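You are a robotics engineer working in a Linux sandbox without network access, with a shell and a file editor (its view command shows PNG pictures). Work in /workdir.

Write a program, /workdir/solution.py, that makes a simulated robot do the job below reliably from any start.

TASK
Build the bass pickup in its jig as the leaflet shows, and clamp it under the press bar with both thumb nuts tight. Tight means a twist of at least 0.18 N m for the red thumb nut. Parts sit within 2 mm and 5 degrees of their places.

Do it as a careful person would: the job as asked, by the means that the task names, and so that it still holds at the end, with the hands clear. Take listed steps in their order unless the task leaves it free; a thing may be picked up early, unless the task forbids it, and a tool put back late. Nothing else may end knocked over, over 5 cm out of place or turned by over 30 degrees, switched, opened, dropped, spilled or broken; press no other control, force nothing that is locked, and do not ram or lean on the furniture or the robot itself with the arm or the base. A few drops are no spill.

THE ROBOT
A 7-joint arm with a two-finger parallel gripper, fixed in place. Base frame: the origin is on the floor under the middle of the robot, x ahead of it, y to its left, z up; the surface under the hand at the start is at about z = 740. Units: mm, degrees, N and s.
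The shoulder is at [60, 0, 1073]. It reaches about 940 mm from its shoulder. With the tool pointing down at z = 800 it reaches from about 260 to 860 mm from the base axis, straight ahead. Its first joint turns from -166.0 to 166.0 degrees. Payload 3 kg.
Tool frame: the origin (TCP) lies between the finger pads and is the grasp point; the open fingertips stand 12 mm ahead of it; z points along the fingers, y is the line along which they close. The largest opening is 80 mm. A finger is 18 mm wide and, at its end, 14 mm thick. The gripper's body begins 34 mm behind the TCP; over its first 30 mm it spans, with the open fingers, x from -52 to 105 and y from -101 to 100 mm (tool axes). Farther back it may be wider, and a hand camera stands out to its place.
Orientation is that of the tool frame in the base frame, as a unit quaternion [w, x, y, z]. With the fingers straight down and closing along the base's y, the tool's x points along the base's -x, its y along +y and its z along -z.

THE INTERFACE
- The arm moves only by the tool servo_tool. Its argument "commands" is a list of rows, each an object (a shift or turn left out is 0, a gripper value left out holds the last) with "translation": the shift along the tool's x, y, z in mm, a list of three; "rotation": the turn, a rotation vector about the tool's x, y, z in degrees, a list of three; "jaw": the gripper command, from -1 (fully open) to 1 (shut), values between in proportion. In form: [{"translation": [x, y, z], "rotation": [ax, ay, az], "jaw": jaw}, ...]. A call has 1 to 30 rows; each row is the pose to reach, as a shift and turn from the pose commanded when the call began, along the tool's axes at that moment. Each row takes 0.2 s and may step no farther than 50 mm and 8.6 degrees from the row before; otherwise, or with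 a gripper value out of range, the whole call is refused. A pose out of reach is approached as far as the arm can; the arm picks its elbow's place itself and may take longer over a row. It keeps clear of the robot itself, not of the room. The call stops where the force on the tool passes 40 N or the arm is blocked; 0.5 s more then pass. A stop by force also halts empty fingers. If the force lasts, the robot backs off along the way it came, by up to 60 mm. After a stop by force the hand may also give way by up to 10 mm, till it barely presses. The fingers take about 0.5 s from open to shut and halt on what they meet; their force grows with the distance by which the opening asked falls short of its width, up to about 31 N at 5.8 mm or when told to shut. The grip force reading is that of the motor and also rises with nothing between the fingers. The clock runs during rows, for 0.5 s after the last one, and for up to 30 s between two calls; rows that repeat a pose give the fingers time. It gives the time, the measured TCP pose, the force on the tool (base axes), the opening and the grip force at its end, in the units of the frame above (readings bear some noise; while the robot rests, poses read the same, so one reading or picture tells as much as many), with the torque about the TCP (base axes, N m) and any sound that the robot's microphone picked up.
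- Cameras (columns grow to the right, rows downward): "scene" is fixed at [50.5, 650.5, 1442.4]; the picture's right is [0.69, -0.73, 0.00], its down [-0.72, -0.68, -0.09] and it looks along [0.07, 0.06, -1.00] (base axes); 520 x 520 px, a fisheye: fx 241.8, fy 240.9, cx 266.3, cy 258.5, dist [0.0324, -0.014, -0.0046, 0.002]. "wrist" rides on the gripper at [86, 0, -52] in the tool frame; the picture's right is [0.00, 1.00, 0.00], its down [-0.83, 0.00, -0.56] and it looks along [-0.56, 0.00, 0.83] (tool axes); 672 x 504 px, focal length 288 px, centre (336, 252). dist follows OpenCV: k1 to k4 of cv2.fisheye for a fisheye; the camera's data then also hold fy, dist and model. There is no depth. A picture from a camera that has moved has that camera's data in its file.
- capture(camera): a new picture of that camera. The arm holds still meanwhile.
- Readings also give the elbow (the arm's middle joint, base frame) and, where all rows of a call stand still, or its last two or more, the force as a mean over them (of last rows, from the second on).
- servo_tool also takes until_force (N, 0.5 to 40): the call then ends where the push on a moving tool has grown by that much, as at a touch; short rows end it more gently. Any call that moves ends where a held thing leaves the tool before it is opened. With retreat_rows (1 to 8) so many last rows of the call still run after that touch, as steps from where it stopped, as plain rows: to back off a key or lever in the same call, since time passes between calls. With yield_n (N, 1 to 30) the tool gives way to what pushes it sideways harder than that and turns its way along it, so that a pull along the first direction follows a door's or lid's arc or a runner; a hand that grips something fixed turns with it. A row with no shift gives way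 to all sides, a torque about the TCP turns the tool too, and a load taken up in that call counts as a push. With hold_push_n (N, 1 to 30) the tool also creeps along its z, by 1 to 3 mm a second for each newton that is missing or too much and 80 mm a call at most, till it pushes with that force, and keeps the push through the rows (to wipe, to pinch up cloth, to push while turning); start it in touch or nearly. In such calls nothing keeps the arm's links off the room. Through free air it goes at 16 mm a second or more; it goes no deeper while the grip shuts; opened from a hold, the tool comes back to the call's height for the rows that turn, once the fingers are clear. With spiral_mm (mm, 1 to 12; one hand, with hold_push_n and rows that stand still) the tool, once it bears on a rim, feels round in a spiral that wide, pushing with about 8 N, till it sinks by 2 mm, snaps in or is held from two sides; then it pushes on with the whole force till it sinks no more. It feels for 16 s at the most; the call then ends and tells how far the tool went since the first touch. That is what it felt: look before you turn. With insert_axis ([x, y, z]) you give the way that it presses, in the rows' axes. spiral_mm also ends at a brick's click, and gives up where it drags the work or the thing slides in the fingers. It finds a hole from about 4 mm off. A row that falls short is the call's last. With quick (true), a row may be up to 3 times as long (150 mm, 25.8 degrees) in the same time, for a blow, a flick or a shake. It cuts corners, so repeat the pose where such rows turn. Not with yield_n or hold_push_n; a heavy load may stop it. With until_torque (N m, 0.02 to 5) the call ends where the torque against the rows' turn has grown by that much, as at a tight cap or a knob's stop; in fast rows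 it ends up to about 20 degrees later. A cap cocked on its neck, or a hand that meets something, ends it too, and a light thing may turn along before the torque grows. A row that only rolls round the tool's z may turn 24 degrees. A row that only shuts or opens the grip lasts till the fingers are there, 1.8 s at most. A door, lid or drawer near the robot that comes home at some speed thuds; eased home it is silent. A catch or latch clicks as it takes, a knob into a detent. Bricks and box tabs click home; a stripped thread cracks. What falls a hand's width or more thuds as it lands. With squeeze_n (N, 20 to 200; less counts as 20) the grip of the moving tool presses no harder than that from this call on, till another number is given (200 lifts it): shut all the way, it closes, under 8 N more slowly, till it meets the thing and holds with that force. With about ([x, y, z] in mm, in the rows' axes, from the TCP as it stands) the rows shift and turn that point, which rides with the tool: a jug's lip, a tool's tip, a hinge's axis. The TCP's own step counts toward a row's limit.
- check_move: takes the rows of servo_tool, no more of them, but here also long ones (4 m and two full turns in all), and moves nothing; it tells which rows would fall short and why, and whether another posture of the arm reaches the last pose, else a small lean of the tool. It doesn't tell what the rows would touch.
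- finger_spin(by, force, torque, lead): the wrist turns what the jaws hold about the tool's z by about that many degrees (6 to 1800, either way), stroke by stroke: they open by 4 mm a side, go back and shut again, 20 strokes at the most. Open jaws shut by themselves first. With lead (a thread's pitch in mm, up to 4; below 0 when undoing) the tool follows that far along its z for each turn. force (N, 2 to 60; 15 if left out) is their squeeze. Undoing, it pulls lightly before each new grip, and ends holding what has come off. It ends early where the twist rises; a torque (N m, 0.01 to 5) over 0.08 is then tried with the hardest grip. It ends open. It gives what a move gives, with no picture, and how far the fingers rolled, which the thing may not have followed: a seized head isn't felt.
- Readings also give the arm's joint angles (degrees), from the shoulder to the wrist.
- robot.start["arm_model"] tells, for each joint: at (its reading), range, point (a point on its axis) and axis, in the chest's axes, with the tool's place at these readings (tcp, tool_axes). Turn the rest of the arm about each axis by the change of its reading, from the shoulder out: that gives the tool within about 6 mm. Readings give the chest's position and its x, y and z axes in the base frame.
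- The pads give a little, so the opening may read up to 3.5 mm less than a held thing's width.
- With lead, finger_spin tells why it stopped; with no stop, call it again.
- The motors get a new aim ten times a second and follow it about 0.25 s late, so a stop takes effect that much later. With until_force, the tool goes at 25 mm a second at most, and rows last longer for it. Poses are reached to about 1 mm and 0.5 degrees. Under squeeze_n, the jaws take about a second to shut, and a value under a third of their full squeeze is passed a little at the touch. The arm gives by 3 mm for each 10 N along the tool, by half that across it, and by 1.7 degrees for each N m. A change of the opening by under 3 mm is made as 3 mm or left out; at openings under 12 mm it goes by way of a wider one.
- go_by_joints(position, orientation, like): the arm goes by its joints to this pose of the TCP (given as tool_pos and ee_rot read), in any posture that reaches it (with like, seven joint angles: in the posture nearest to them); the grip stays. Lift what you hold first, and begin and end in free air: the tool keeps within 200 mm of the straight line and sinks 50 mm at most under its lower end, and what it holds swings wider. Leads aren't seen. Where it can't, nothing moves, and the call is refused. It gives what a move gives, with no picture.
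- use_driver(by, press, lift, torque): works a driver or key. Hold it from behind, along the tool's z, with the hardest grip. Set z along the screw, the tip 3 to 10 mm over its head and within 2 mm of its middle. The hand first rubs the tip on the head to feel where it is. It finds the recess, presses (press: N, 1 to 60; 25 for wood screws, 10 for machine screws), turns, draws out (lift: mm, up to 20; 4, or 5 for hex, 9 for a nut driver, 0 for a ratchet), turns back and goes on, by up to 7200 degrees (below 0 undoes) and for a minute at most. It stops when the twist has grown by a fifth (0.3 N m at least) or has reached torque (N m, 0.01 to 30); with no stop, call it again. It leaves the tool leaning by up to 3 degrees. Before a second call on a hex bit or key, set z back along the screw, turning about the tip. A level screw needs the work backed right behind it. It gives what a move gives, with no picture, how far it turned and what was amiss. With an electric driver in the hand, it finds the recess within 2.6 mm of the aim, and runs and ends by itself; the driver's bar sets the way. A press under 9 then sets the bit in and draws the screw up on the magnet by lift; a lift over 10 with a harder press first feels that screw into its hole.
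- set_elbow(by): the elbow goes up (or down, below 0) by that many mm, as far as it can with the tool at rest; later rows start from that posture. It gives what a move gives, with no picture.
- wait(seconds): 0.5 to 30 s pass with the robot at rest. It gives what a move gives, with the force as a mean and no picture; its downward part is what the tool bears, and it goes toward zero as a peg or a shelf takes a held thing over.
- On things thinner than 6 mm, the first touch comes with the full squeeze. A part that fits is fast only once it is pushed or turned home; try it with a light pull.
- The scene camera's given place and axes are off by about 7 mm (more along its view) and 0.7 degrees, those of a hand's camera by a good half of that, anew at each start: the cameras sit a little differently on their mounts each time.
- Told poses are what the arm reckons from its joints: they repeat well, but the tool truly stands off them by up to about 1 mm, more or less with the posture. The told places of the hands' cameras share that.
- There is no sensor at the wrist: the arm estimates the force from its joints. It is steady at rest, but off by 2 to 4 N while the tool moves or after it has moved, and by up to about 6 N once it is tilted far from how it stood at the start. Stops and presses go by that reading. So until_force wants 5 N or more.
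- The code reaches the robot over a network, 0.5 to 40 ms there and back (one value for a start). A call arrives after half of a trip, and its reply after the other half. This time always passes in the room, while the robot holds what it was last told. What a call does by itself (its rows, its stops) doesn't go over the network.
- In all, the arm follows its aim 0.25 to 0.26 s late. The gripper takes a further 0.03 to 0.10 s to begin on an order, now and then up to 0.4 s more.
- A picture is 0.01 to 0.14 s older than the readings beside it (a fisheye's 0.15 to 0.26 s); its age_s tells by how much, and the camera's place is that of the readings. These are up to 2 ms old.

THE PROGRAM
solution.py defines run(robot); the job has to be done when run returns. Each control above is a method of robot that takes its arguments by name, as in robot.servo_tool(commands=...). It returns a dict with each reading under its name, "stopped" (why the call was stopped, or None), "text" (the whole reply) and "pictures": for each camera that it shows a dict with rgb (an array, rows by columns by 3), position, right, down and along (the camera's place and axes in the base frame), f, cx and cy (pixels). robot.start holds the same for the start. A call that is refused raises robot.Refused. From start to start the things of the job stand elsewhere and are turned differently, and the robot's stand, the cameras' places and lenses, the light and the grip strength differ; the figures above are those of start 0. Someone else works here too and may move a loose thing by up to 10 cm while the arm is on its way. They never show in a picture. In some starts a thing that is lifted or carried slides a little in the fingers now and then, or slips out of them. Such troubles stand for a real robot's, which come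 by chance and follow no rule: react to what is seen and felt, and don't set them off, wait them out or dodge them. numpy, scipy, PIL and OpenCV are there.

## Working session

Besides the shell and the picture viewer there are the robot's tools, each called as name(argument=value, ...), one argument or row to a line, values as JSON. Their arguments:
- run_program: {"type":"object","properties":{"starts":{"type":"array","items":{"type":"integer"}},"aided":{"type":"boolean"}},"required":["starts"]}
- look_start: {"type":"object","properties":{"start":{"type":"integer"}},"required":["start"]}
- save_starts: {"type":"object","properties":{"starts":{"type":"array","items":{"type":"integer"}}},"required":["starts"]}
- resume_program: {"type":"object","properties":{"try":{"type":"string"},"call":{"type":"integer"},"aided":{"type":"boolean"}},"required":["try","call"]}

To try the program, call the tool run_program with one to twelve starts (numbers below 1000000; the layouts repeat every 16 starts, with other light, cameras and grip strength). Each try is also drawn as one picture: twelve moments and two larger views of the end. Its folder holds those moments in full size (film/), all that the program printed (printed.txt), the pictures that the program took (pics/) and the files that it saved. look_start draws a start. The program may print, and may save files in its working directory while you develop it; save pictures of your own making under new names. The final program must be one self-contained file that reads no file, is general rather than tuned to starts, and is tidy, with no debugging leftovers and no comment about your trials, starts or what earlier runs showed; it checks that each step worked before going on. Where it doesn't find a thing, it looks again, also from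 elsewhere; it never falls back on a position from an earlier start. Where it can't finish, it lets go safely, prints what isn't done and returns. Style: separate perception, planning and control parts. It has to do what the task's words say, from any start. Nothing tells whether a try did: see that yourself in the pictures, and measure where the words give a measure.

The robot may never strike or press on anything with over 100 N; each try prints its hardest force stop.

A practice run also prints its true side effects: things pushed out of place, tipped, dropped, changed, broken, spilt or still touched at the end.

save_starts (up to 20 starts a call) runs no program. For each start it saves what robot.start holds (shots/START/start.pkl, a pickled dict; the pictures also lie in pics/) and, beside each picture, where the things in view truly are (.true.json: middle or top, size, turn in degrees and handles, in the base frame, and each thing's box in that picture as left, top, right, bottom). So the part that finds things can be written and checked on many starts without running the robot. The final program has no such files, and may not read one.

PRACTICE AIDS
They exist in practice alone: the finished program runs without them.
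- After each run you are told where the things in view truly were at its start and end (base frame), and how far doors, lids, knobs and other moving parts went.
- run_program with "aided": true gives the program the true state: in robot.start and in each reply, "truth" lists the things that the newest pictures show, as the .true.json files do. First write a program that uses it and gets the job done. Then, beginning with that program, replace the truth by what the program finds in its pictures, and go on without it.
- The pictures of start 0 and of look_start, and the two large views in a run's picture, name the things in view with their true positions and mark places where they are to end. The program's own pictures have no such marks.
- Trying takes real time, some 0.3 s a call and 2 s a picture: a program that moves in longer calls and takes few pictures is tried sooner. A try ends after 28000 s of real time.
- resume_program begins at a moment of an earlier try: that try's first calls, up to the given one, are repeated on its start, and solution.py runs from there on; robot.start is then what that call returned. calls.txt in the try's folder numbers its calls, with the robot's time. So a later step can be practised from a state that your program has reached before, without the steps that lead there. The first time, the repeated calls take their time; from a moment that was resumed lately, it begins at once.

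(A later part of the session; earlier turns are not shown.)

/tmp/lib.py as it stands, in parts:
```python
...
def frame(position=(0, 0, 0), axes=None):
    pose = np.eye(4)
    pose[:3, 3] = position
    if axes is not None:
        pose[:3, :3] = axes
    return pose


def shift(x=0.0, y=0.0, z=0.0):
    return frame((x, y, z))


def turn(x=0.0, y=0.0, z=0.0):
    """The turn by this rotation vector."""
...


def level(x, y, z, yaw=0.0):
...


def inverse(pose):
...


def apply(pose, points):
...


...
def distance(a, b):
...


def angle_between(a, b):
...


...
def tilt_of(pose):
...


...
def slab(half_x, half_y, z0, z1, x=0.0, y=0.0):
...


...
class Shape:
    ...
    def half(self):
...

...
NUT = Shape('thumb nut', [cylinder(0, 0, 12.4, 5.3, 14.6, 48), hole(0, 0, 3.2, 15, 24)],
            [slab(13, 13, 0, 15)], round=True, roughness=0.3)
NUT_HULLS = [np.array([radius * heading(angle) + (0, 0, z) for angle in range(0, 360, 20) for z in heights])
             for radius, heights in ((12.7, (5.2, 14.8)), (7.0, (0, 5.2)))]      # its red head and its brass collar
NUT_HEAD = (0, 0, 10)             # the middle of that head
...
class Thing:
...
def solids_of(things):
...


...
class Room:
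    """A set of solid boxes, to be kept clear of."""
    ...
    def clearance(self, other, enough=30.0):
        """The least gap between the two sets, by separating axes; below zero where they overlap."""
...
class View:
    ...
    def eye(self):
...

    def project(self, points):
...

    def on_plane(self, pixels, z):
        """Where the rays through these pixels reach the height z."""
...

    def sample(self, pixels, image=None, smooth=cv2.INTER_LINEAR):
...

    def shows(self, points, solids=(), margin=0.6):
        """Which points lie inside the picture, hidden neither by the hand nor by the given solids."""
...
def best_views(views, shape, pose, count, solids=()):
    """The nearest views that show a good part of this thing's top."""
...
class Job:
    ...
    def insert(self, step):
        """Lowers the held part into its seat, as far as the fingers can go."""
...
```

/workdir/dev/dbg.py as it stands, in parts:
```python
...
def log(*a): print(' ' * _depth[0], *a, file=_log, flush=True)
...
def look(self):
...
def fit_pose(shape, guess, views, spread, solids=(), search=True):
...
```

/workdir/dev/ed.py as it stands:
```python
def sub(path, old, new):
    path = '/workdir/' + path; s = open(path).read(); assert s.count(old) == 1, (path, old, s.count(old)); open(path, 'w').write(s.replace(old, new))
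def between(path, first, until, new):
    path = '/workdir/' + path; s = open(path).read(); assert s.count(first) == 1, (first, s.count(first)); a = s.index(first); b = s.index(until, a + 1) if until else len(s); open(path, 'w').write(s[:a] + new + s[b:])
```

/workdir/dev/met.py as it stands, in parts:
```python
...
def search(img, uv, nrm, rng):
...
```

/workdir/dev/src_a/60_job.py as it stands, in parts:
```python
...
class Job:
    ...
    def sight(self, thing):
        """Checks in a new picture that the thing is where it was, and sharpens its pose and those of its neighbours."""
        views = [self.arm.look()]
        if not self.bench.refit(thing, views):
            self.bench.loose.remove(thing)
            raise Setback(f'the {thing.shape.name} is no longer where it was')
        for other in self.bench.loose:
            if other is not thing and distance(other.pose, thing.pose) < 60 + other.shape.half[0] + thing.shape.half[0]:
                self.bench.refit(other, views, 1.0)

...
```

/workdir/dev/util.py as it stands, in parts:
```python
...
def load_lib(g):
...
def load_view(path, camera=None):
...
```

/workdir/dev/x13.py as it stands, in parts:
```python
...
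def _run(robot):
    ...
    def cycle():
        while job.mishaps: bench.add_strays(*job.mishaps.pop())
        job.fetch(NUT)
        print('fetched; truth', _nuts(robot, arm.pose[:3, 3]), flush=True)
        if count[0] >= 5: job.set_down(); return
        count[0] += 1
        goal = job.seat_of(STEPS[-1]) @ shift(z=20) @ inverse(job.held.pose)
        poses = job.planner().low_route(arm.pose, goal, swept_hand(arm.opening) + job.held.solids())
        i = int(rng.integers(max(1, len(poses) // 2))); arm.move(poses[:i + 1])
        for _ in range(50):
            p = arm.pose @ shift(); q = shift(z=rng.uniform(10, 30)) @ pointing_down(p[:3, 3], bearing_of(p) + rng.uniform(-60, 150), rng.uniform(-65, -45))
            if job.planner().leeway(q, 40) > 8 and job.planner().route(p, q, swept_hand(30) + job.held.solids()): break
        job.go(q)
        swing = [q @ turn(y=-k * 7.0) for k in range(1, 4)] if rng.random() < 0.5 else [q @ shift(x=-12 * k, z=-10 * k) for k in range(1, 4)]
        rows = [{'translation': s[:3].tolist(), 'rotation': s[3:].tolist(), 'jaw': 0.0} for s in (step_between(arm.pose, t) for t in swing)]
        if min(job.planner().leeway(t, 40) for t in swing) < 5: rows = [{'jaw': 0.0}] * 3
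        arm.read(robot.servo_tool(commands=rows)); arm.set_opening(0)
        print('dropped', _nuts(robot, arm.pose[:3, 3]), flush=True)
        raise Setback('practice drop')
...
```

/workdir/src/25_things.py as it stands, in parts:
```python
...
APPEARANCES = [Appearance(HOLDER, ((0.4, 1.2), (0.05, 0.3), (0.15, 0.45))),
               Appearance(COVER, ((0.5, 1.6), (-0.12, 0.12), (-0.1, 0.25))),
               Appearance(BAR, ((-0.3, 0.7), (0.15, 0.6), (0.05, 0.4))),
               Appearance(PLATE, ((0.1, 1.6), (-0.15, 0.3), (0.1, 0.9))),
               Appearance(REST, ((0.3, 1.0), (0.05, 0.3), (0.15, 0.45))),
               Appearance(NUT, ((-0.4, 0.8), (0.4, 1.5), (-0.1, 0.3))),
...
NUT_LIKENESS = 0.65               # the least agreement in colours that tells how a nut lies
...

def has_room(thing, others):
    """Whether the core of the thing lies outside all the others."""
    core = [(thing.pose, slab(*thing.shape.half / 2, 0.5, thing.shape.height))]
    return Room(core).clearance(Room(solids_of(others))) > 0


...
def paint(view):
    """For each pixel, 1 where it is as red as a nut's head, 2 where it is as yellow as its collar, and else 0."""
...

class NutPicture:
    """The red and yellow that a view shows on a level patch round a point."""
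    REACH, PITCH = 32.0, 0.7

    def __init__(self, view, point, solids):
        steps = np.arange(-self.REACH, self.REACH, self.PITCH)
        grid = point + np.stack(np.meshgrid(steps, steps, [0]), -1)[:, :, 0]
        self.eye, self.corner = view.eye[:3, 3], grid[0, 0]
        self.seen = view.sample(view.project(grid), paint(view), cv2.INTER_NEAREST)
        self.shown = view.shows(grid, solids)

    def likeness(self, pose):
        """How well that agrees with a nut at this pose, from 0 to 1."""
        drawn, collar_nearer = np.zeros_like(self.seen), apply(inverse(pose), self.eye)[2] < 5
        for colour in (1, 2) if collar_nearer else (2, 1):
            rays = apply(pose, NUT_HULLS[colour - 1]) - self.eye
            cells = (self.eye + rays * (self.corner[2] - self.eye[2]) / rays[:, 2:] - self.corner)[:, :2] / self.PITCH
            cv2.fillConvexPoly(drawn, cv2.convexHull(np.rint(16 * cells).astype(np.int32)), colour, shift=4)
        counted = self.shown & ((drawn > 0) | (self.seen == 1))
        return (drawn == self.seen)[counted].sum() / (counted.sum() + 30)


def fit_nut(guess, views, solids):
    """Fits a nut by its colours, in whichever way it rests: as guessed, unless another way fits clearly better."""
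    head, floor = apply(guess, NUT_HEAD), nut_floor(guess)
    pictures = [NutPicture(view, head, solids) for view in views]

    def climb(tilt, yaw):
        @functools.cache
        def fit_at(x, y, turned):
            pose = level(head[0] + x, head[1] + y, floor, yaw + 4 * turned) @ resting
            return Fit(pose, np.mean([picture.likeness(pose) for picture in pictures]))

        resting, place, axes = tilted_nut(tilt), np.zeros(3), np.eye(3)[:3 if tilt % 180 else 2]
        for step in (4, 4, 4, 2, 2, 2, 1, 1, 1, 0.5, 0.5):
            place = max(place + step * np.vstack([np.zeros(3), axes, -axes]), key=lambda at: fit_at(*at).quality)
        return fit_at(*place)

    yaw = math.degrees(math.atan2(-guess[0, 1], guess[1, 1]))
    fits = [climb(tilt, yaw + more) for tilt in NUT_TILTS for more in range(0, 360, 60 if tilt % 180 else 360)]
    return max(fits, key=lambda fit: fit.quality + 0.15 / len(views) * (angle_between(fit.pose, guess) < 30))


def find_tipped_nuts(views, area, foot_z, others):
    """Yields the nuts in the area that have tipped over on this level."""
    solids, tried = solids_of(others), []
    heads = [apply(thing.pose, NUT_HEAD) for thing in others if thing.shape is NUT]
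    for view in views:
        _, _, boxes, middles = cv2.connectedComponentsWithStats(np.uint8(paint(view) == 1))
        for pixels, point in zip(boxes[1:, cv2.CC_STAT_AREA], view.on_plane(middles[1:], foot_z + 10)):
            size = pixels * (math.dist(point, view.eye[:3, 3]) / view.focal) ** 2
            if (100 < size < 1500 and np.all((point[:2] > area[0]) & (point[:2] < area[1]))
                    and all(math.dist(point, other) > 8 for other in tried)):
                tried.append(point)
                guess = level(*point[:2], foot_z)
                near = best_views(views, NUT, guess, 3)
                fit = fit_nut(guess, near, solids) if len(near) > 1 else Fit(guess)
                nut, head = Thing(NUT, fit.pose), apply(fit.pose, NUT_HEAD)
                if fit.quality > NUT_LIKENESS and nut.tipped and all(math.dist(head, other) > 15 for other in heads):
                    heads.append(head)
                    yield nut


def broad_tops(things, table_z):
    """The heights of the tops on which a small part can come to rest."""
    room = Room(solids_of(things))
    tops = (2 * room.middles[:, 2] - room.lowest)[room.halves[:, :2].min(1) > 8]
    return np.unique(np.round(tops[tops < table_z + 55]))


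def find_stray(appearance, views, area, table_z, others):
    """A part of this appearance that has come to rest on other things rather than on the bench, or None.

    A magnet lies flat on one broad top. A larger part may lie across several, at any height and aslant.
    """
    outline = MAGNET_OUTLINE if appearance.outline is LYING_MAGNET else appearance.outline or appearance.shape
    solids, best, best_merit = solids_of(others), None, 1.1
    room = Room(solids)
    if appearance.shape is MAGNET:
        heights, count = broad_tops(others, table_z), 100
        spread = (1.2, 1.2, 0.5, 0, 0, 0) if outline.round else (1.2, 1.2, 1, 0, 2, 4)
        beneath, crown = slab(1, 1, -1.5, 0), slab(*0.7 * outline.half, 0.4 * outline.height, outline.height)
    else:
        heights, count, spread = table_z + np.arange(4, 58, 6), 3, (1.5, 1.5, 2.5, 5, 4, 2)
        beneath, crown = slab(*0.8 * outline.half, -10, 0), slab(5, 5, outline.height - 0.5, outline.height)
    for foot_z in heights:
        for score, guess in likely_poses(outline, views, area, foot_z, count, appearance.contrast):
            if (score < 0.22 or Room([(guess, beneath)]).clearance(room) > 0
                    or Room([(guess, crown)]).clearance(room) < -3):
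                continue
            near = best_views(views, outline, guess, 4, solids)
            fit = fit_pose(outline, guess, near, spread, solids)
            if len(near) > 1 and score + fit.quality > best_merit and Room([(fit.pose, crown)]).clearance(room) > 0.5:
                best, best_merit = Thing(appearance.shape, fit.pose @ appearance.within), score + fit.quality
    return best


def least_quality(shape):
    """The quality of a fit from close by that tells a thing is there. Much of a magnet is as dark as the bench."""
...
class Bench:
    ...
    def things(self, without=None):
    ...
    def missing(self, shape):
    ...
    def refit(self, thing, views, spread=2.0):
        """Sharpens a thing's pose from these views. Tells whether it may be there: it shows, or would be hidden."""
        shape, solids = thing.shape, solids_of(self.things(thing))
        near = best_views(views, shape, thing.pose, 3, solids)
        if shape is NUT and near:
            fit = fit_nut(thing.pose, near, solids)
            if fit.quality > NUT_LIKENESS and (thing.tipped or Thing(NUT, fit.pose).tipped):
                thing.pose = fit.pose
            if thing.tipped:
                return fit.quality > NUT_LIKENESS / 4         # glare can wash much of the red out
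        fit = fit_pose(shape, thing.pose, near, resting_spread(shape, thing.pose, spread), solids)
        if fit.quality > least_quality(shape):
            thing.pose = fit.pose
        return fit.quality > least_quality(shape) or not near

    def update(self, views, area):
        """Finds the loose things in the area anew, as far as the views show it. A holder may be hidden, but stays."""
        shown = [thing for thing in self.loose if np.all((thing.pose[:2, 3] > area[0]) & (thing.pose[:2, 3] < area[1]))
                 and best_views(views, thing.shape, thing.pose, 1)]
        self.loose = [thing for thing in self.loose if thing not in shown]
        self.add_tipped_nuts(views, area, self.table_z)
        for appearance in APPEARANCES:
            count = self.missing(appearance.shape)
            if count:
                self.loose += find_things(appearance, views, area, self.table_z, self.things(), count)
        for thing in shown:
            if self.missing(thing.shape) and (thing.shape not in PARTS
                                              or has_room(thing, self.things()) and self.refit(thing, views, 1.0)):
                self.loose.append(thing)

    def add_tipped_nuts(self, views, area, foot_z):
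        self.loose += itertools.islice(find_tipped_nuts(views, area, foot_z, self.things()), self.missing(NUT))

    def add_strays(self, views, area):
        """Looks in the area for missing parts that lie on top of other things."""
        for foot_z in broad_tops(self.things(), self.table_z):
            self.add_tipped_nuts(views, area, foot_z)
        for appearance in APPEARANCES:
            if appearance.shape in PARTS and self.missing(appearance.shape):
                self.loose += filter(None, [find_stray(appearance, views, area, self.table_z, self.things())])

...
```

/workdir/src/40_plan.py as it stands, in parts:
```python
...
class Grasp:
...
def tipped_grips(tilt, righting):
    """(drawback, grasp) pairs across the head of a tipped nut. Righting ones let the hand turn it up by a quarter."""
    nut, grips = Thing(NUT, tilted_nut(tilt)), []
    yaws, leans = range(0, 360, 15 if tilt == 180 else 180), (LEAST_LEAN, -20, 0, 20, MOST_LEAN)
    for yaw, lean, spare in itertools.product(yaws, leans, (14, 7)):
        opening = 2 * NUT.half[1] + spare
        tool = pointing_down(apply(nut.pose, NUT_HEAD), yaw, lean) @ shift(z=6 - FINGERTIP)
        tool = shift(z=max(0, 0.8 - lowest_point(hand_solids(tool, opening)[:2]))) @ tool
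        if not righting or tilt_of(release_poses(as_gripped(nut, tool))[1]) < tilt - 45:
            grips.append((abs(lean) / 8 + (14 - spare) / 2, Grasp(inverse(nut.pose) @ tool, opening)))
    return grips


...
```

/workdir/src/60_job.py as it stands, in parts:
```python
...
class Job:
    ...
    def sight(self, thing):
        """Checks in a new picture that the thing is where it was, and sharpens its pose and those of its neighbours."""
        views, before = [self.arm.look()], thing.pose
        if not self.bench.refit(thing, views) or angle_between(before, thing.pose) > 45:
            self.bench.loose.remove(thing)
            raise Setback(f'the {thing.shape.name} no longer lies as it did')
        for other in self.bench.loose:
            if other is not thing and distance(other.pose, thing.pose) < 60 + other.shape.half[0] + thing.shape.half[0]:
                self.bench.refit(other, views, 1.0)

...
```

View /workdir/runs/047_start170/film.png

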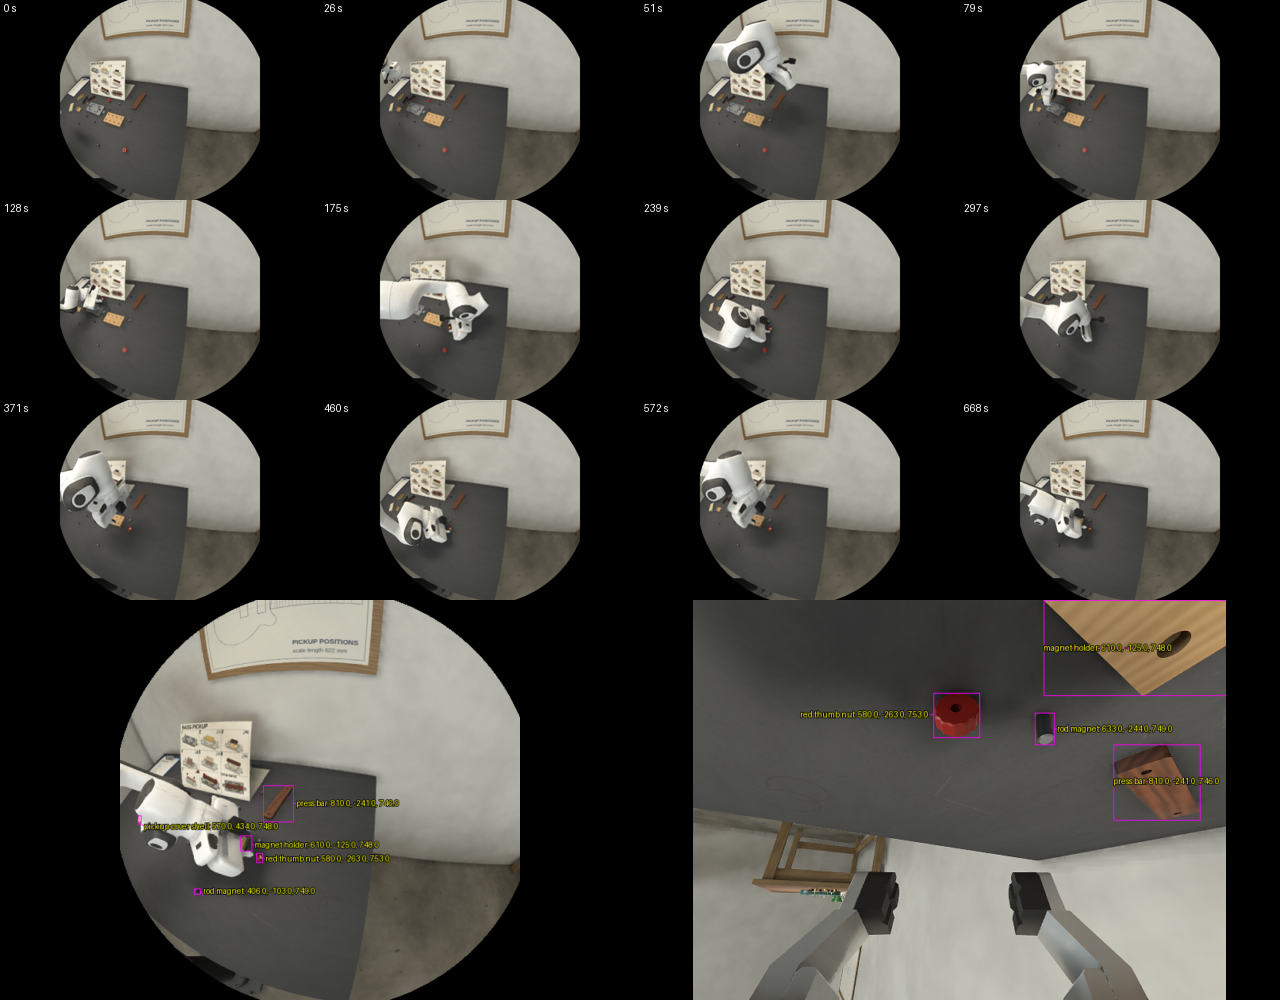

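```bash
cd /workdir && W=260 dev/lg.sh 047_start163 | grep -n "update\|STRAY\|take(thumb\|Setback" | sed -n 12,50p; echo; W=260 dev/lg.sh 047_start168 | grep -n "update\|STRAY\|take(thumb\|Setback\|refit" | sed -n 2,70p
```

```text
51:update [66, 69] new: ['thumb nut@[497.9 345.9 739.8]/y0/t0'] gone: ['thumb nut@[500. 340. 740.]/y120/t0'] -> [2]
52:take(thumb nut@[497.9 345.9 739.8]/y0/t0, G[ 0.  -0.  16.5] y105 t0 o40) #212
59:STRAY thumb nut [73, 74, 75, 76] None 1s
60:take(thumb nut@[647.5 -88.9 740.1]/y0/t0, G[-0.  -0.  16.5] y60 t0 o40) #236
67:STRAY thumb nut [80, 81, 82, 83] thumb nut@[636.6 130.4 759.7]/y0/t5 1s
68:take(thumb nut@[636.6 130.4 759.7]/y0/t5, G[-0. -0. 19.] y90 t0 o40) #257
72:!! Setback('the fingers missed the thumb nut')
75:STRAY thumb nut [86, 87, 88, 89] None 0s
76:take(thumb nut@[643.4 137.7 771.5]/y-178/t90, G[-5.1 -0.  13.1] y180 t59 o40) #276
78:!! Setback('the thumb nut no longer lies as it did')
81:STRAY thumb nut [92, 93, 94, 95] None 0s
132:STRAY thumb nut [118, 119, 120, 121] None 0s
136:STRAY thumb nut [126, 127, 128, 129] None 0s
140:STRAY thumb nut [134, 135, 136, 137] None 0s
144:STRAY thumb nut [142, 143, 144, 145] None 1s
148:STRAY thumb nut [150, 151, 152, 153] None 1s
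152:STRAY thumb nut [158, 159, 160, 161] None 0s

4:fit refit v26 thumb nut q0.81 s1.00 [-0.3 -0.   0.   0.  -0.  -0. ]
6:fit refit v27 thumb nut q0.69 s1.00 [ 0.2  0.   0.1  0.  -0.  -0. ]
11:take(thumb nut@[475.6 113.4 740.2]/y0/t0, G[-0.  -0.  16.5] y90 t0 o40) #76
12:fit refit v33 thumb nut q0.85 s1.00 [-0.5 -0.4  0.   0.   0.  -0. ]
14:fit refit v34 thumb nut q0.79 s1.00 [ 0.1 -0.4  0.1  0.   0.  -0. ]
18:update [36, 39] new: ['thumb nut@[492.4 167.6 755. ]/y180/t180'] gone: ['thumb nut@[608.4 158.4 768.8]/y180/t180'] -> [2]
19:take(thumb nut@[492.4 167.6 755. ]/y180/t180, G[-0.   4.5 -0.7] y90 t131 o40) #99
27:update [42, 45] new: ['thumb nut@[447.2 363.6 752.9]/y0/t90'] gone: ['thumb nut@[450.  360.  752.9]/y0/t90'] -> [2]
28:take(thumb nut@[447.2 363.6 752.9]/y0/t90, G[-5.1 -0.  13.1] y180 t59 o40) #121
30:!! Setback('the thumb nut no longer lies as it did')
33:take(thumb nut@[447.2 363.  752.9]/y0/t90, G[-5.1 -0.  13.1] y180 t59 o40) #139
35:!! Setback('the thumb nut no longer lies as it did')
38:take(thumb nut@[446.8 363.  752.9]/y0/t90, G[-5.1 -0.  13.1] y180 t59 o40) #156
44:take(thumb nut@[457.2 381.7 740. ]/y0/t0, G[ 0.  -0.  16.5] y120 t0 o40) #177
45:fit refit v64 thumb nut q0.13 s1.00 [-0.3  1.1  0.  -0.   0.   0. ]
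46:!! Setback('the thumb nut no longer lies as it did')
49:take(thumb nut@[512.4 405.4 740. ]/y0/t0, G[ 0.  -0.  16.5] y105 t0 o40) #191
50:fit refit v69 thumb nut q0.86 s1.00 [-0.1  0.1  0.1  0.   0.  -0. ]
52:fit refit v70 thumb nut q0.79 s1.00 [-0.2  0.7  0.1  0.   0.  -0. ]
56:take(thumb nut@[585.9 256.6 755. ]/y180/t180, G[ 3.  -0.8 -0.9] y165 t149 o40) #215
58:fit refit v77 thumb nut q0.49 s0.94 [ 0.4 -2.4  0.7  0.   0.  -0. ]
59:!! Setback('the thumb nut no longer lies as it did')
62:update [78, 81] new: ['thumb nut@[585.8 256.8 755. ]/y180/t180'] gone: ['thumb nut@[607.1 160.8 766.8]/y180/t180'] -> [2]
63:STRAY thumb nut [78, 79, 80, 81] thumb nut@[607.1 160.9 751.1]/y-0/t1 1s
64:take(thumb nut@[607.1 160.9 751.1]/y-0/t1, G[-0. -0. 22.] y90 t0 o40) #230
65:!! Setback('the thumb nut no longer lies as it did')
68:take(thumb nut@[585.6 257.3 755. ]/y180/t180, G[ 3.  -0.8 -0.9] y165 t149 o40) #243
76:take(thumb nut@[449.3 405.1 752.9]/y-30/t90, G[-5.1 -0.  13.1] y180 t59 o40) #268
82:take(thumb nut@[458.8 398.1 740. ]/y0/t0, G[ 0.  -0.  16.5] y120 t0 o40) #290
83:fit refit v99 thumb nut q0.83 s1.00 [ 0.1  0.   0.1  0.   0.  -0. ]
85:fit refit v100 thumb nut q0.76 s1.00 [-0.2  0.2  0.1  0.   0.  -0. ]
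89:take(thumb nut@[497.9 375.1 752.9]/y112/t90, G[-6.  0. 10.] y180 t90 o40) #314
95:take(thumb nut@[467.5 374.4 752.9]/y148/t90, G[-3.9  0.  14.5] y0 t41 o40) #333
101:take(thumb nut@[462.  380.3 740.1]/y0/t0, G[ 0.  -0.  16.5] y120 t0 o40) #354
102:fit refit v118 thumb nut q0.81 s1.00 [ 0.   0.1  0.1  0.   0.  -0. ]
104:fit refit v119 thumb nut q0.75 s1.00 [-0.3  0.  -0.  -0.   0.  -0. ]
108:take(thumb nut@[573.6 315.2 755. ]/y180/t180, G[ 3.1  0.  -0.9] y180 t149 o40) #378
115:update [127, 130] new: ['thumb nut@[442.5 411.  740. ]/y0/t0'] gone: ['thumb nut@[451.3 405.  752.9]/y-30/t90'] -> [2]
116:take(thumb nut@[442.5 411.  740. ]/y0/t0, G[ 0.  -0.  16.5] y120 t0 o40) #403
117:fit refit v131 thumb nut q0.83 s1.00 [-0.1 -0.2  0.   0.   0.  -0. ]
119:fit refit v132 thumb nut q0.79 s1.00 [ 0.2  0.5  0.   0.   0.  -0. ]
```

```bash
cd /workdir && grep -n "#156" runs/047_start168/log.txt; awk '/take\(thumb nut@\[446.8/{f=1} f{print; n++} n>45{exit}' runs/047_start168/log.txt | cut -c1-220 | grep -v "stops so far.*\]$" ; python3 - <<'EOF'
import sys; sys.path.insert(0,'/workdir/dev')
from util import *; m=load_lib(globals())
ims=[load_view(f'/workdir/runs/047_start168/v_{k:03d}.pkl').image.astype(np.uint8) for k in (58,59,60,61,62,63,64,65,66)]
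im=np.vstack([np.hstack(ims[i:i+3]) for i in (0,3,6)]); cv2.imwrite('/workdir/view/a.png',cv2.resize(im,None,fx=0.7,fy=0.7,interpolation=cv2.INTER_AREA)[...,::-1])
EOF
```

```text
70: take(thumb nut@[446.8 363.  752.9]/y0/t90, G[-5.1 -0.  13.1] y180 t59 o40) #156
 take(thumb nut@[446.8 363.  752.9]/y0/t90, G[-5.1 -0.  13.1] y180 t59 o40) #156
  lower(28.4, 2.0) #159
   -> 0.37
  -> True
 set_down() #163
  lower(11.0) #164
      * t302 [455.8 383.3 754.9] F [ 0.4 -0.5  0.9] o 24.7 ["stopped in row 11: the force on the tool changed by as much as was asked; the commanded pose now lies on the row's line, as far along as the tool got"]
   -> 2.6
  look_around([460.  380.  740.2]) #167
   update [60, 63] new: [] gone: []
   -> [2]
    * t325 [460.5 380.  929.9] F [-0.4  0.  -1.6] o 80.2 ['out of reach, approached as far as the arm can: row 1']
 elbow [ 100.6   21.9  -58.2  125.1   25.8   46.  -192.5] [  64.1   12.5  -20.8  126.     6.2   42.4 -179. ] [0.5 0.5 0.1]
 take(thumb nut@[457.2 381.7 740. ]/y0/t0, G[ 0.  -0.  16.5] y120 t0 o40) #177
  fit refit v64 thumb nut q0.13 s1.00 [-0.3  1.1  0.  -0.   0.   0. ]
  !! Setback('the thumb nut no longer lies as it did')
 recover() #179
     * t332 [456.3 382.4 805.7] F [ 1.4 -0.2 -0.6] o 47.9 ['out of reach, approached as far as the arm can: row 1']
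  elbow [ 72.3  30.2 -26.4 125.2  27.4  30.2 -95.5] [ 65.9  28.7 -20.4 125.7  21.2  28.9 -91.4] [ 0.5 -0.1  0.1]
  look_around([456.6 382.2 779.5]) #182
   update [65, 68] new: ['thumb nut@[512.4 405.4 740. ]/y0/t0'] gone: []
   -> [2]
    * t349 [456.2 382.2 930.4] F [1.6 0.4 0. ] o 80.2 ['out of reach, approached as far as the arm can: row 1']
 elbow [  66.6   12.4  -22.8  126.3    7.1   42.5 -179.9] [  66.6   12.4  -22.8  126.3    7.1   42.5 -179.9] [-0.1 -0.1  0.1]
 take(thumb nut@[512.4 405.4 740. ]/y0/t0, G[ 0.  -0.  16.5] y105 t0 o40) #191
  fit refit v69 thumb nut q0.86 s1.00 [-0.1  0.1  0.1  0.   0.  -0. ]
  lower(22.7, 2.0) #193
   -> 0.50
  fit refit v70 thumb nut q0.79 s1.00 [-0.2  0.7  0.1  0.   0.  -0. ]
  fit fit_hold v71 thumb nut q0.78 s0.72 [-0.2 -0.1 -0.1  0.1  0.2 -0. ]
  -> True
 recover() #204
     * t372 [597.7 336.8 826.1] F [ 1.5 -1.9 -0.1] o 14.1 ['out of reach, approached as far as the arm can: row 1']
  elbow [ 59.3  73.  -43.3  52.3  16.4 104.9 -37.9] [ 43.6  65.3 -10.   52.8 -10.7 103.9 -26. ] [-0.4  0.4 -0.6]
  look_around([598.  335.3 799.2]) #207
   update [72, 75] new: ['thumb nut@[585.9 256.6 755. ]/y180/t180'] gone: []
   -> [2]
 take(thumb nut@[585.9 256.6 755. ]/y180/t180, G[ 3.  -0.8 -0.9] y165 t149 o40) #215
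  lower(25.1, 2.0) #218
   -> -0.11
  fit refit v77 thumb nut q0.49 s0.94 [ 0.4 -2.4  0.7  0.   0.  -0. ]
  !! Setback('the thumb nut no longer lies as it did')
 recover() #220
  look_around([582.5 255.6 757.3]) #222
   update [78, 81] new: ['thumb nut@[585.8 256.8 755. ]/y180/t180'] gone: ['thumb nut@[607.1 160.8 766.8]/y180/t180']
   -> [2]
```

View /workdir/view/a.png

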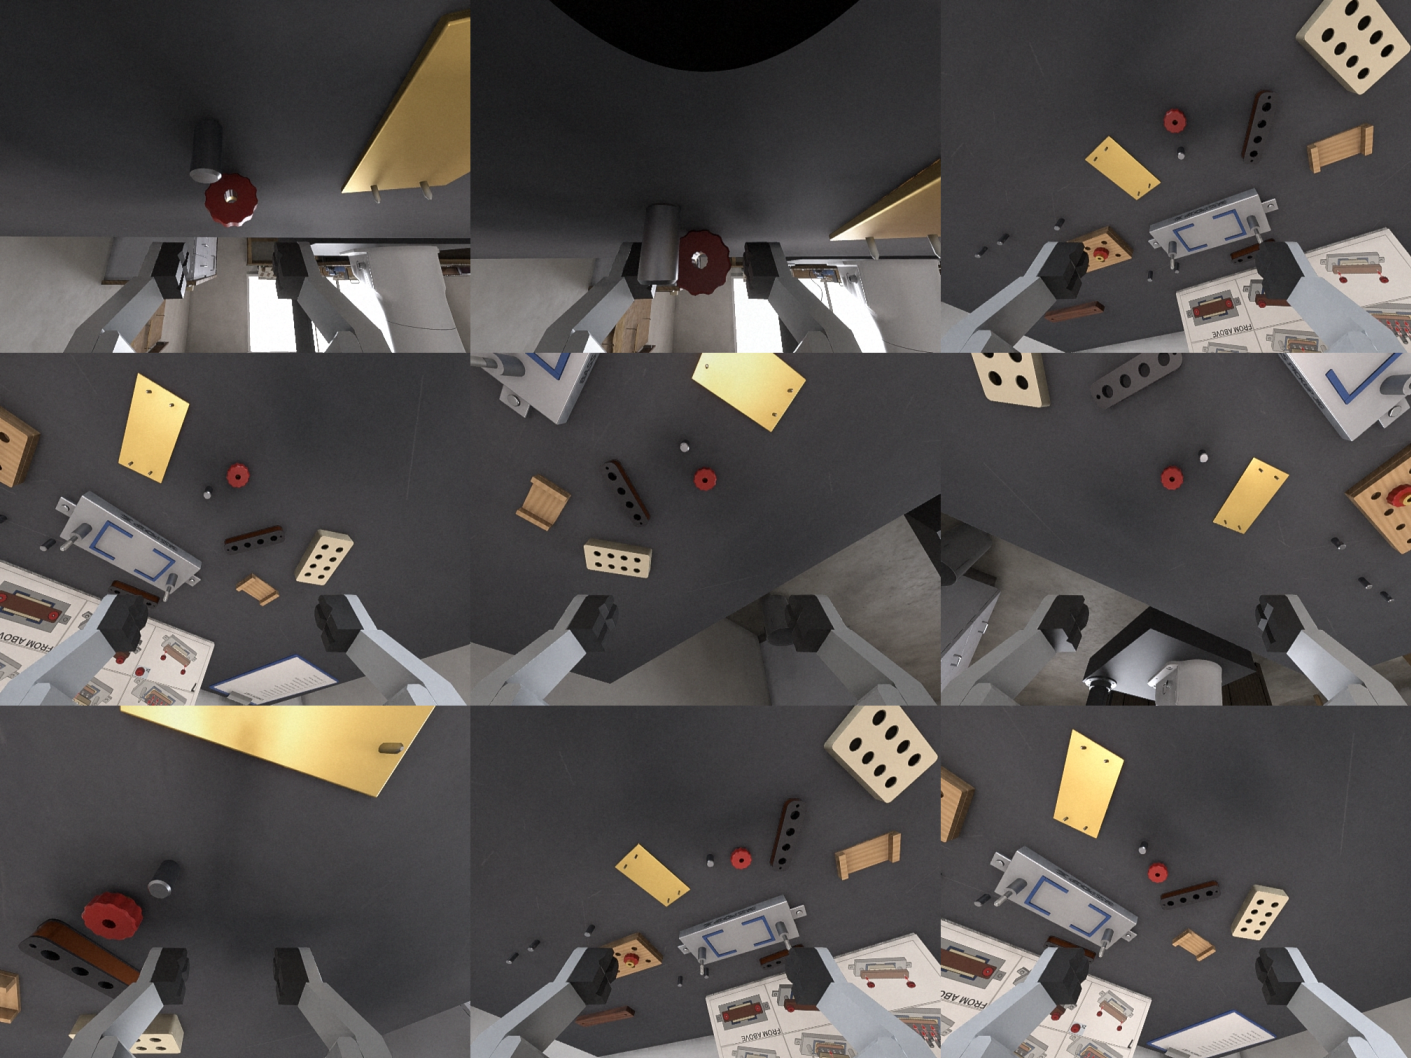

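```bash
cd /workdir && cat > /tmp/e5.py <<'EOF'
import sys; sys.path.insert(0,'/workdir/dev')
from ed import *
between('src/25_things.py', 'class NutPicture:', 'def fit_nut(', '''class NutPicture:
    """The red and yellow that a view shows on a patch round a point. The patch faces the camera."""
    REACH, PITCH = 30.0, 0.7

    def __init__(self, view, point, solids):
        steps = np.arange(0, 2 * self.REACH, self.PITCH)
        patch = frame(point, view.eye[:3, :3]) @ shift(-self.REACH, -self.REACH)
        grid = apply(patch, np.stack(np.meshgrid(steps, steps, [0]), -1)[:, :, 0])
        self.seen = view.sample(view.project(grid), paint(view), cv2.INTER_NEAREST)
        self.shown = view.shows(grid, solids)
        self.to_patch = inverse(patch)
        self.eye = apply(self.to_patch, view.eye[:3, 3])

    def likeness(self, pose):
        """How well that agrees with a nut at this pose, from 0 to 1."""
        pose, drawn = self.to_patch @ pose, np.zeros_like(self.seen)
        collar_nearer = apply(inverse(pose), self.eye)[2] < 5
        for colour in (1, 2) if collar_nearer else (2, 1):
            rays = apply(pose, NUT_HULLS[colour - 1]) - self.eye
            cells = (self.eye - rays * self.eye[2] / rays[:, 2:])[:, :2] / self.PITCH
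            cv2.fillConvexPoly(drawn, cv2.convexHull(np.rint(16 * cells).astype(np.int32)), colour, shift=4)
        counted = self.shown & ((drawn > 0) | (self.seen == 1))
        return (drawn == self.seen)[counted].sum() / (counted.sum() + 30)


''')
between('src/25_things.py', 'def find_tipped_nuts(', 'def find_stray(', '''def broad_tops(things, table_z):
    """The heights of the tops on which a small part can come to rest."""
    room = Room(solids_of(things))
    tops = (2 * room.middles[:, 2] - room.lowest)[room.halves[:, :2].min(1) > 8]
    return np.unique(np.round(tops[tops < table_z + 55]))


def red_spots(view, foot_z):
    """Where on this level a nut would have to stand to show as one of the view's red spots of about its size."""
    _, _, boxes, middles = cv2.connectedComponentsWithStats(np.uint8(paint(view) == 1))
    points = view.on_plane(middles[1:], foot_z + NUT_HEAD[2])
    sizes = boxes[1:, cv2.CC_STAT_AREA] * (np.linalg.norm(points - view.eye[:3, 3], axis=1) / view.focal) ** 2
    return [level(x, y, foot_z) for x, y, _ in points[(sizes > 100) & (sizes < 1500)]]


def find_tipped_nuts(views, area, table_z, others):
    """The nuts in the area that have tipped over, on the bench or on another thing, the clearest first."""
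    solids, tried, fits = solids_of(others), [], []
    room = Room(solids)
    for foot_z, view in itertools.product([table_z, *broad_tops(others, table_z)], views):
        for guess in red_spots(view, foot_z):
            borne = foot_z == table_z or Room([(guess, slab(4, 4, -1.5, 0))]).clearance(room) < 0
            if (inside(guess, area) and borne and Room([(guess, slab(4, 4, 1.5, 12))]).clearance(room) > 0
                    and all(distance(guess, other) > 8 for other in tried)):
                tried.append(guess)
                near = best_views(views, NUT, guess, 3)
                fits += [fit_nut(guess, near, solids)] if len(near) > 1 else []
    nuts = []
    for fit in sorted(fits, key=lambda fit: -fit.quality):
        if fit.quality > NUT_LIKENESS and all(distance(fit.pose, nut.pose) > 24 for nut in nuts):
            nuts.append(Thing(NUT, fit.pose))
    return [nut for nut in nuts if nut.tipped and has_room(nut, others)]


''')
sub('src/25_things.py', '''slab(*thing.shape.half / 2, 0.5, thing.shape.height))]''', '''slab(*thing.shape.half / 2, 0.5, thing.shape.height - 1))]''')
sub('src/25_things.py', '''def has_room(thing, others):''', '''def inside(pose, area):
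    return np.all((pose[:2, 3] > area[0]) & (pose[:2, 3] < area[1]))


def has_room(thing, others):''')
between('src/25_things.py', '''        shown = [thing for thing in self.loose if np.all(''', '''        self.loose = [thing for thing in self.loose if thing not in shown]''', '''        shown = [thing for thing in self.loose
                 if inside(thing.pose, area) and best_views(views, thing.shape, thing.pose, 1)]
''')
sub('src/25_things.py', '''        self.add_tipped_nuts(views, area, self.table_z)
        for appearance in APPEARANCES:
            count = self.missing(appearance.shape)
''', '''        for appearance in APPEARANCES:
            if appearance.shape is NUT and self.missing(NUT):
                self.loose += find_tipped_nuts(views, area, self.table_z, self.things())[:self.missing(NUT)]
            count = self.missing(appearance.shape)
''')
between('src/25_things.py', '''    def add_tipped_nuts(self''', '''    def add_strays(self''', '')
sub('src/25_things.py', '''        for foot_z in broad_tops(self.things(), self.table_z):
            self.add_tipped_nuts(views, area, foot_z)
''', '')
sub('src/40_plan.py', '''grips.append((abs(lean) / 8 + (14 - spare) / 2, Grasp(inverse(nut.pose)''', '''grips.append((abs(lean + 15) / 8 + (14 - spare) / 2, Grasp(inverse(nut.pose)''')
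EOF
python3 /tmp/e5.py && awk 'length>120{print FILENAME": "FNR}' src/*.py; python3 dev/t43.py 046_start170 | cut -c1-230; sed -n '/^def best_views/,/^def /p' src/*.py
```

```text
tilt 0 found [] 0.2s
   far 0.89 t0 [0.  0.  0.5] y-0 | close ['0.91 t0 [0.  0.  0.5] y-0', '0.87 t0 [0.  0.  0.5] y-0', '0.86 t0 [0.  0.5 0.5] y-0'] 0.2s
tilt 90 found ['0.00 t90 [-0.2 -0.4 -0.3] y-118'] 0.2s
   far 0.85 t90 [ 0.3 -0.4 -0.3] y-122 | close ['0.83 t90 [ 0.3 -0.9 -0.3] y-122', '0.86 t90 [-0.8  0.7 -0.3] y-120', '0.84 t90 [ 0.1 -0.8 -0.3] y-116'] 0.3s
tilt 180 found ['0.00 t180 [-0.2  0.1  0.3] y-0'] 0.3s
   far 0.80 t180 [0.  0.  0.3] y-0 | close ['0.86 t180 [-0.5  0.   0.3] y-0', '0.86 t180 [-0.5  0.   0.3] y-0', '0.89 t180 [-0.5  0.   0.3] y-0'] 0.2s
tilt 90 found ['0.00 t90 [ 0.5 -0.  -0.3] y60'] 0.2s
   far 0.84 t90 [ 0.3  0.8 -0.3] y62 | close ['0.87 t90 [-0.1 -0.2 -0.3] y64', '0.86 t90 [-0.2  0.3 -0.3] y60', '0.86 t90 [ 0.4  0.3 -0.3] y64'] 0.3s
tilt 0 found [] 0.2s
   far 0.89 t0 [0.  0.  0.5] y-0 | close ['0.91 t0 [-0.5  0.5  0.5] y-0', '0.87 t0 [0.  0.  0.5] y-0', '0.91 t0 [0.  0.5 0.5] y-0'] 0.3s
tilt 90 found ['0.00 t90 [-0.1 -0.1 -0.3] y-122'] 0.2s
   far 0.84 t90 [-0.3  0.2 -0.3] y-118 | close ['0.89 t0 [ 2.   1.  -5.5] y-0', '0.89 t90 [-0.2  0.2 -0.3] y-120', '0.89 t90 [-0.2  0.1 -0.3] y-122'] 0.2s
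def best_views(views, shape, pose, count, solids=()):
    """The nearest views that show a good part of this thing's top."""
    spots = apply(pose, corners(slab(*0.7 * shape.half, shape.height, shape.height)))
    showing = [view for view in views if distance(view.eye, pose) < SIGHT and view.shows(spots, solids).mean() >= 0.5]
    return sorted(showing, key=lambda view: distance(view.eye, pose))[:count]


def square(point, half):
```

```bash
cd /workdir && cat > /tmp/e6.py <<'EOF'
import sys; sys.path.insert(0,'/workdir/dev')
from ed import *
sub('src/25_things.py', '''            if appearance.shape is NUT and self.missing(NUT):
                self.loose += find_tipped_nuts(views, area, self.table_z, self.things())[:self.missing(NUT)]
''', '')
sub('src/25_things.py', '''        self.loose = [thing for thing in self.loose if thing not in shown]
''', '''        others = [thing for thing in self.things() if thing.shape is not NUT or thing not in shown]
        self.loose = [thing for thing in self.loose if thing not in shown]
        if self.missing(NUT):
            self.loose += find_tipped_nuts(views, area, self.table_z, others)[:self.missing(NUT)]
''')
EOF
python3 /tmp/e6.py && cat > dev/t46.py <<'EOF'
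"""single close views of tipped nuts in the drop runs"""
import sys, time, re, os; sys.path.insert(0,'dev')
from util import *; m=load_lib(globals()); np.set_printoptions(precision=2, suppress=True, linewidth=200)
def states(guess, views):
    out=[]; keep=m.NUT_TILTS
    for t in keep:
        m.NUT_TILTS=(t,); out.append(m.fit_nut(guess, views, []))
    m.NUT_TILTS=keep; return out
for run in sys.argv[1:]:
    last=0
    for l in open(run+'/log.txt'):
        g=re.search(r'update \[(\d+), (\d+)\]',l)
        if g: last=int(g.group(2))
        g=re.match(r'\s*take\(thumb nut@\[([^\]]*)\]/y(-?\d+)/t(90|180), G.* (t\d+)',l)
        if g:
            p=np.array(g.group(1).split(),float); t=int(g.group(3)); yaw=int(g.group(2))
            for k in (1,2):
                v=load_view(f'{run}/v_{last+k:03d}.pkl')
                if math.dist(v.tool[:3,3],p)>60: continue
                if t==180: pose=shift(*p)@turn(y=180)
                else: pose=max((shift(*p)@turn(z=y)@turn(y=90) for y in range(0,360,10)),key=lambda q:np.mean([NutPicture(load_view(f'{run}/v_{last-j:03d}.pkl'),p,[]).likeness(q) for j in (0,2)]))
                fs=states(pose,[v]); f=fs[t//90]
                print(run[-8:],last+k,t,g.group(4),np.array([f.quality for f in fs]),apply(f.pose,NUT_HEAD)-apply(pose,NUT_HEAD),round(angle_between(f.pose,pose)),flush=True)
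EOF
python3 dev/t46.py runs/047_start170 runs/047_start174 runs/047_start163 runs/047_start168
```

```text
start170 33 180 t149 [0.49 0.38 0.82] [0. 1. 0.] 0
start170 34 180 t149 [0.36 0.32 0.84] [1.5 2.5 0. ] 0
start170 39 90 t59 [0.64 0.81 0.47] [ 1. -2.  0.] 4
start170 40 90 t59 [0.4  0.82 0.32] [ 3. -6.  0.] 0
start170 45 90 t59 [0.64 0.81 0.46] [ 1.  -2.5  0. ] 8
start170 53 90 t90 [0.53 0.82 0.33] [-1.5  3.5  0. ] 8
start170 54 90 t90 [0.48 0.72 0.35] [-0.5  3.5  0. ] 4
start170 59 90 t59 [0.64 0.81 0.47] [ 0. -2.  0.] 4
start170 60 90 t59 [0.41 0.83 0.29] [ 0.  -3.5  0. ] 8
start170 65 90 t59 [0.64 0.82 0.46] [ 0. -2.  0.] 4
start170 66 90 t59 [0.4  0.82 0.31] [ 1. -4.  0.] 6
start170 71 90 t59 [0.64 0.81 0.46] [ 2.  -1.5  0. ] 8
start170 72 90 t59 [0.42 0.77 0.31] [0. 0. 0.] 16
start170 77 90 t59 [0.64 0.81 0.46] [ 1. -2.  0.] 0
start170 78 90 t59 [0.42 0.82 0.32] [ 1.5 -4.5  0. ] 8
start170 83 90 t59 [0.64 0.81 0.47] [ 0. -2.  0.] 8
start170 84 90 t59 [0.4  0.83 0.3 ] [ 1.5 -5.5  0. ] 8
start170 89 90 t59 [0.64 0.81 0.46] [ 0.5 -2.5  0. ] 4
start170 90 90 t59 [0.42 0.83 0.32] [ 1.5 -5.5  0. ] 8
start170 95 90 t59 [0.63 0.81 0.46] [0.5 0.  0. ] 0
start170 96 90 t59 [0.4  0.83 0.31] [ 1. -2.  0.] 14
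start170 101 90 t59 [0.65 0.83 0.46] [ 0.5 -2.   0. ] 6
start170 102 90 t59 [0.41 0.81 0.32] [ 1.5 -4.5  0. ] 8
start170 107 90 t59 [0.64 0.82 0.46] [ 0. -2.  0.] 4
start170 108 90 t59 [0.43 0.78 0.33] [ 1. -4.  0.] 4
start170 113 90 t59 [0.64 0.81 0.46] [ 2. -2.  0.] 12
start170 114 90 t59 [0.4  0.82 0.31] [ 2. -2.  0.] 18
start170 119 90 t59 [0.65 0.82 0.47] [-0.5 -1.   0. ] 46
start170 120 90 t59 [0.41 0.82 0.31] [ 1. -3.  0.] 6
start174 58 180 t149 [0.49 0.38 0.81] [0. 0. 0.] 0
start174 59 180 t149 [0.22 0.26 0.56] [ 1. -1.  0.] 0
start174 64 90 t59 [0.65 0.8  0.49] [-1.   1.5  0. ] 10
start174 65 90 t59 [0.47 0.51 0.5 ] [0. 0. 0.] 8
start174 77 180 t149 [0.54 0.42 0.86] [0. 0. 0.] 0
start174 78 180 t149 [0.31 0.36 0.78] [-1.  2.  0.] 0
start174 83 90 t59 [0.62 0.82 0.48] [0. 0. 0.] 8
start174 84 90 t59 [0.49 0.62 0.43] [-1.  1.  0.] 2
start163 33 180 t149 [0.52 0.4  0.84] [0.  2.5 0. ] 0
start163 34 180 t149 [0.31 0.32 0.75] [0. 6. 0.] 0
start163 39 90 t59 [0.62 0.79 0.46] [0.  0.5 0. ] 4
start163 40 90 t59 [0.37 0.67 0.33] [-1.5  0.5  0. ] 8
start163 45 90 t59 [0.63 0.8  0.47] [-0.5  0.5  0. ] 8
start163 46 90 t59 [0.41 0.68 0.35] [-3.  1.  0.] 10
start163 58 180 t149 [0.51 0.4  0.84] [1.5 0.  0. ] 0
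start163 59 180 t149 [0.26 0.28 0.69] [3.5 0.5 0. ] 0
start163 64 90 t59 [0.62 0.81 0.46] [-0.5  2.   0. ] 2
start163 65 90 t59 [0.4  0.52 0.4 ] [0. 1. 0.] 6
start163 90 90 t59 [0.66 0.75 0.47] [-1.  -0.5  0. ] 2
start163 91 90 t59 [0.36 0.5  0.34] [3. 0. 0.] 0
start168 40 180 t131 [0.27 0.35 0.53] [0.5 0.  0. ] 0
start168 41 180 t131 [0.19 0.31 0.47] [0.5 0.  0. ] 0
start168 46 90 t59 [0.65 0.77 0.45] [-1.5  0.   0. ] 2
start168 47 90 t59 [0.31 0.3  0.43] [-5.5 -0.5  0. ] 8
start168 52 90 t59 [0.64 0.76 0.44] [-2.  0.  0.] 0
start168 53 90 t59 [0.2  0.17 0.26] [-12.5  -4.    0. ] 8
start168 58 90 t59 [0.64 0.79 0.44] [-2.   0.5  0. ] 0
start168 59 90 t59 [0.37 0.41 0.41] [-5.5  0.   0. ] 2
start168 76 180 t149 [0.54 0.42 0.86] [0. 0. 0.] 0
start168 77 180 t149 [0.35 0.33 0.82] [5. 1. 0.] 0
start168 87 180 t149 [0.55 0.43 0.87] [1.5 0.  0. ] 0
start168 88 180 t149 [0.3  0.33 0.81] [4. 0. 0.] 0
start168 93 90 t59 [0.61 0.81 0.45] [-0.5  0.5  0. ] 4
start168 94 90 t59 [0.32 0.6  0.3 ] [-5.  3.  0.] 8
start168 106 90 t90 [0.56 0.72 0.34] [-0.5 -1.   0. ] 2
start168 107 90 t90 [0.46 0.56 0.34] [ 0.  -0.5  0. ] 0
start168 112 90 t41 [0.51 0.9  0.44] [1. 1. 0.] 4
start168 113 90 t41 [0.52 0.9  0.43] [1.  0.5 0. ] 2
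start168 125 180 t149 [0.52 0.41 0.85] [2. 0. 0.] 0
start168 126 180 t149 [0.31 0.31 0.78] [4.  0.5 0. ] 0
```

```bash
cd /workdir && cat > /tmp/e7.py <<'EOF'
import sys; sys.path.insert(0,'/workdir/dev')
from ed import *
between('src/25_things.py', '''            if fit.quality > NUT_LIKENESS and (thing.tipped or Thing''', '''        fit = fit_pose(shape, thing.pose, near, resting_spread''', '''            if fit.quality > NUT_LIKENESS and abs(tilt_of(fit.pose) - tilt_of(thing.pose)) > 60:
                return False
            if thing.tipped:                # glare can wash much of the red out
                return fit.quality > NUT_LIKENESS / 4 and distance(fit.pose, thing.pose) < shape.half[0]
''')
sub('src/60_job.py', '''        views, before = [self.arm.look()], thing.pose
        if not self.bench.refit(thing, views) or angle_between(before, thing.pose) > 45:
''', '''        views = [self.arm.look()]
        if not self.bench.refit(thing, views):
''')
sub('dev/x13.py', '''if rng.random() < 0.5 else [q @ shift(x=-12 * k, z=-10 * k) for k in range(1, 4)]''', '''if rng.random() < 0.5 else [q @ shift(x=-4 * k, z=-4 * k) for k in range(1, 4)]''')
EOF
python3 /tmp/e7.py && sed -n '/    def refit/,/    def on_top/p' src/25_things.py && python3 dev/build.py dev/dbg.py dev/x13.py && (timeout 300 python3 dev/t44.py runs/022_* runs/024_* | tail -2 > /tmp/a.txt 2>&1 &) ; cd /workdir; timeout 300 python3 dev/t44.py runs/027_* runs/029_* | tail -2; sleep 5; cat /tmp/a.txt
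```

```text
    def refit(self, thing, views, spread=2.0):
        """Sharpens a thing's pose from these views. Tells whether it may be there: it shows, or would be hidden."""
        shape, solids = thing.shape, solids_of(self.things(thing))
        near = best_views(views, shape, thing.pose, 3, solids)
        if shape is NUT and near:
            fit = fit_nut(thing.pose, near, solids)
            if fit.quality > NUT_LIKENESS and abs(tilt_of(fit.pose) - tilt_of(thing.pose)) > 60:
                return False
            if thing.tipped:                # glare can wash much of the red out
                return fit.quality > NUT_LIKENESS / 4 and distance(fit.pose, thing.pose) < shape.half[0]
        fit = fit_pose(shape, thing.pose, near, resting_spread(shape, thing.pose, spread), solids)
        if fit.quality > least_quality(shape):
            thing.pose = fit.pose
        return fit.quality > least_quality(shape) or not near

    def update(self, views, area):
        """Finds the loose things in the area anew, as far as the views show it. A holder may be hidden, but stays."""
        shown = [thing for thing in self.loose
                 if inside(thing.pose, area) and best_views(views, thing.shape, thing.pose, 1)]
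        others = [thing for thing in self.things() if thing.shape is not NUT or thing not in shown]
        self.loose = [thing for thing in self.loose if thing not in shown]
        if self.missing(NUT):
            self.loose += find_tipped_nuts(views, area, self.table_z, others)[:self.missing(NUT)]
        for appearance in APPEARANCES:
            count = self.missing(appearance.shape)
            if count:
                self.loose += find_things(appearance, views, area, self.table_z, self.things(), count)
        for thing in shown:
            if self.missing(thing.shape) and (thing.shape not in PARTS
                                              or has_room(thing, self.things()) and self.refit(thing, views, 1.0)):
                self.loose.append(thing)

    def add_strays(self, views, area):
        """Looks in the area for missing parts that lie on top of other things."""
        for appearance in APPEARANCES:
            if appearance.shape in PARTS and self.missing(appearance.shape):
                self.loose += filter(None, [find_stray(appearance, views, area, self.table_z, self.things())])

    def on_top_of_something(self, thing):
0 54 upright [0.74 0.86 0.89 0.91] margin [-0.28 -0.06 -0.04 -0.04]
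1 54 upright [0.33 0.48 0.86 0.89] margin [-0.25 -0.13 -0.02 -0.01]
0 49 upright [0.28 0.86 0.89 0.91] margin [-0.21 -0.06 -0.04 -0.03]
1 49 upright [0.17 0.45 0.87 0.88] margin [-0.16 -0.12 -0.03  0.  ]
```

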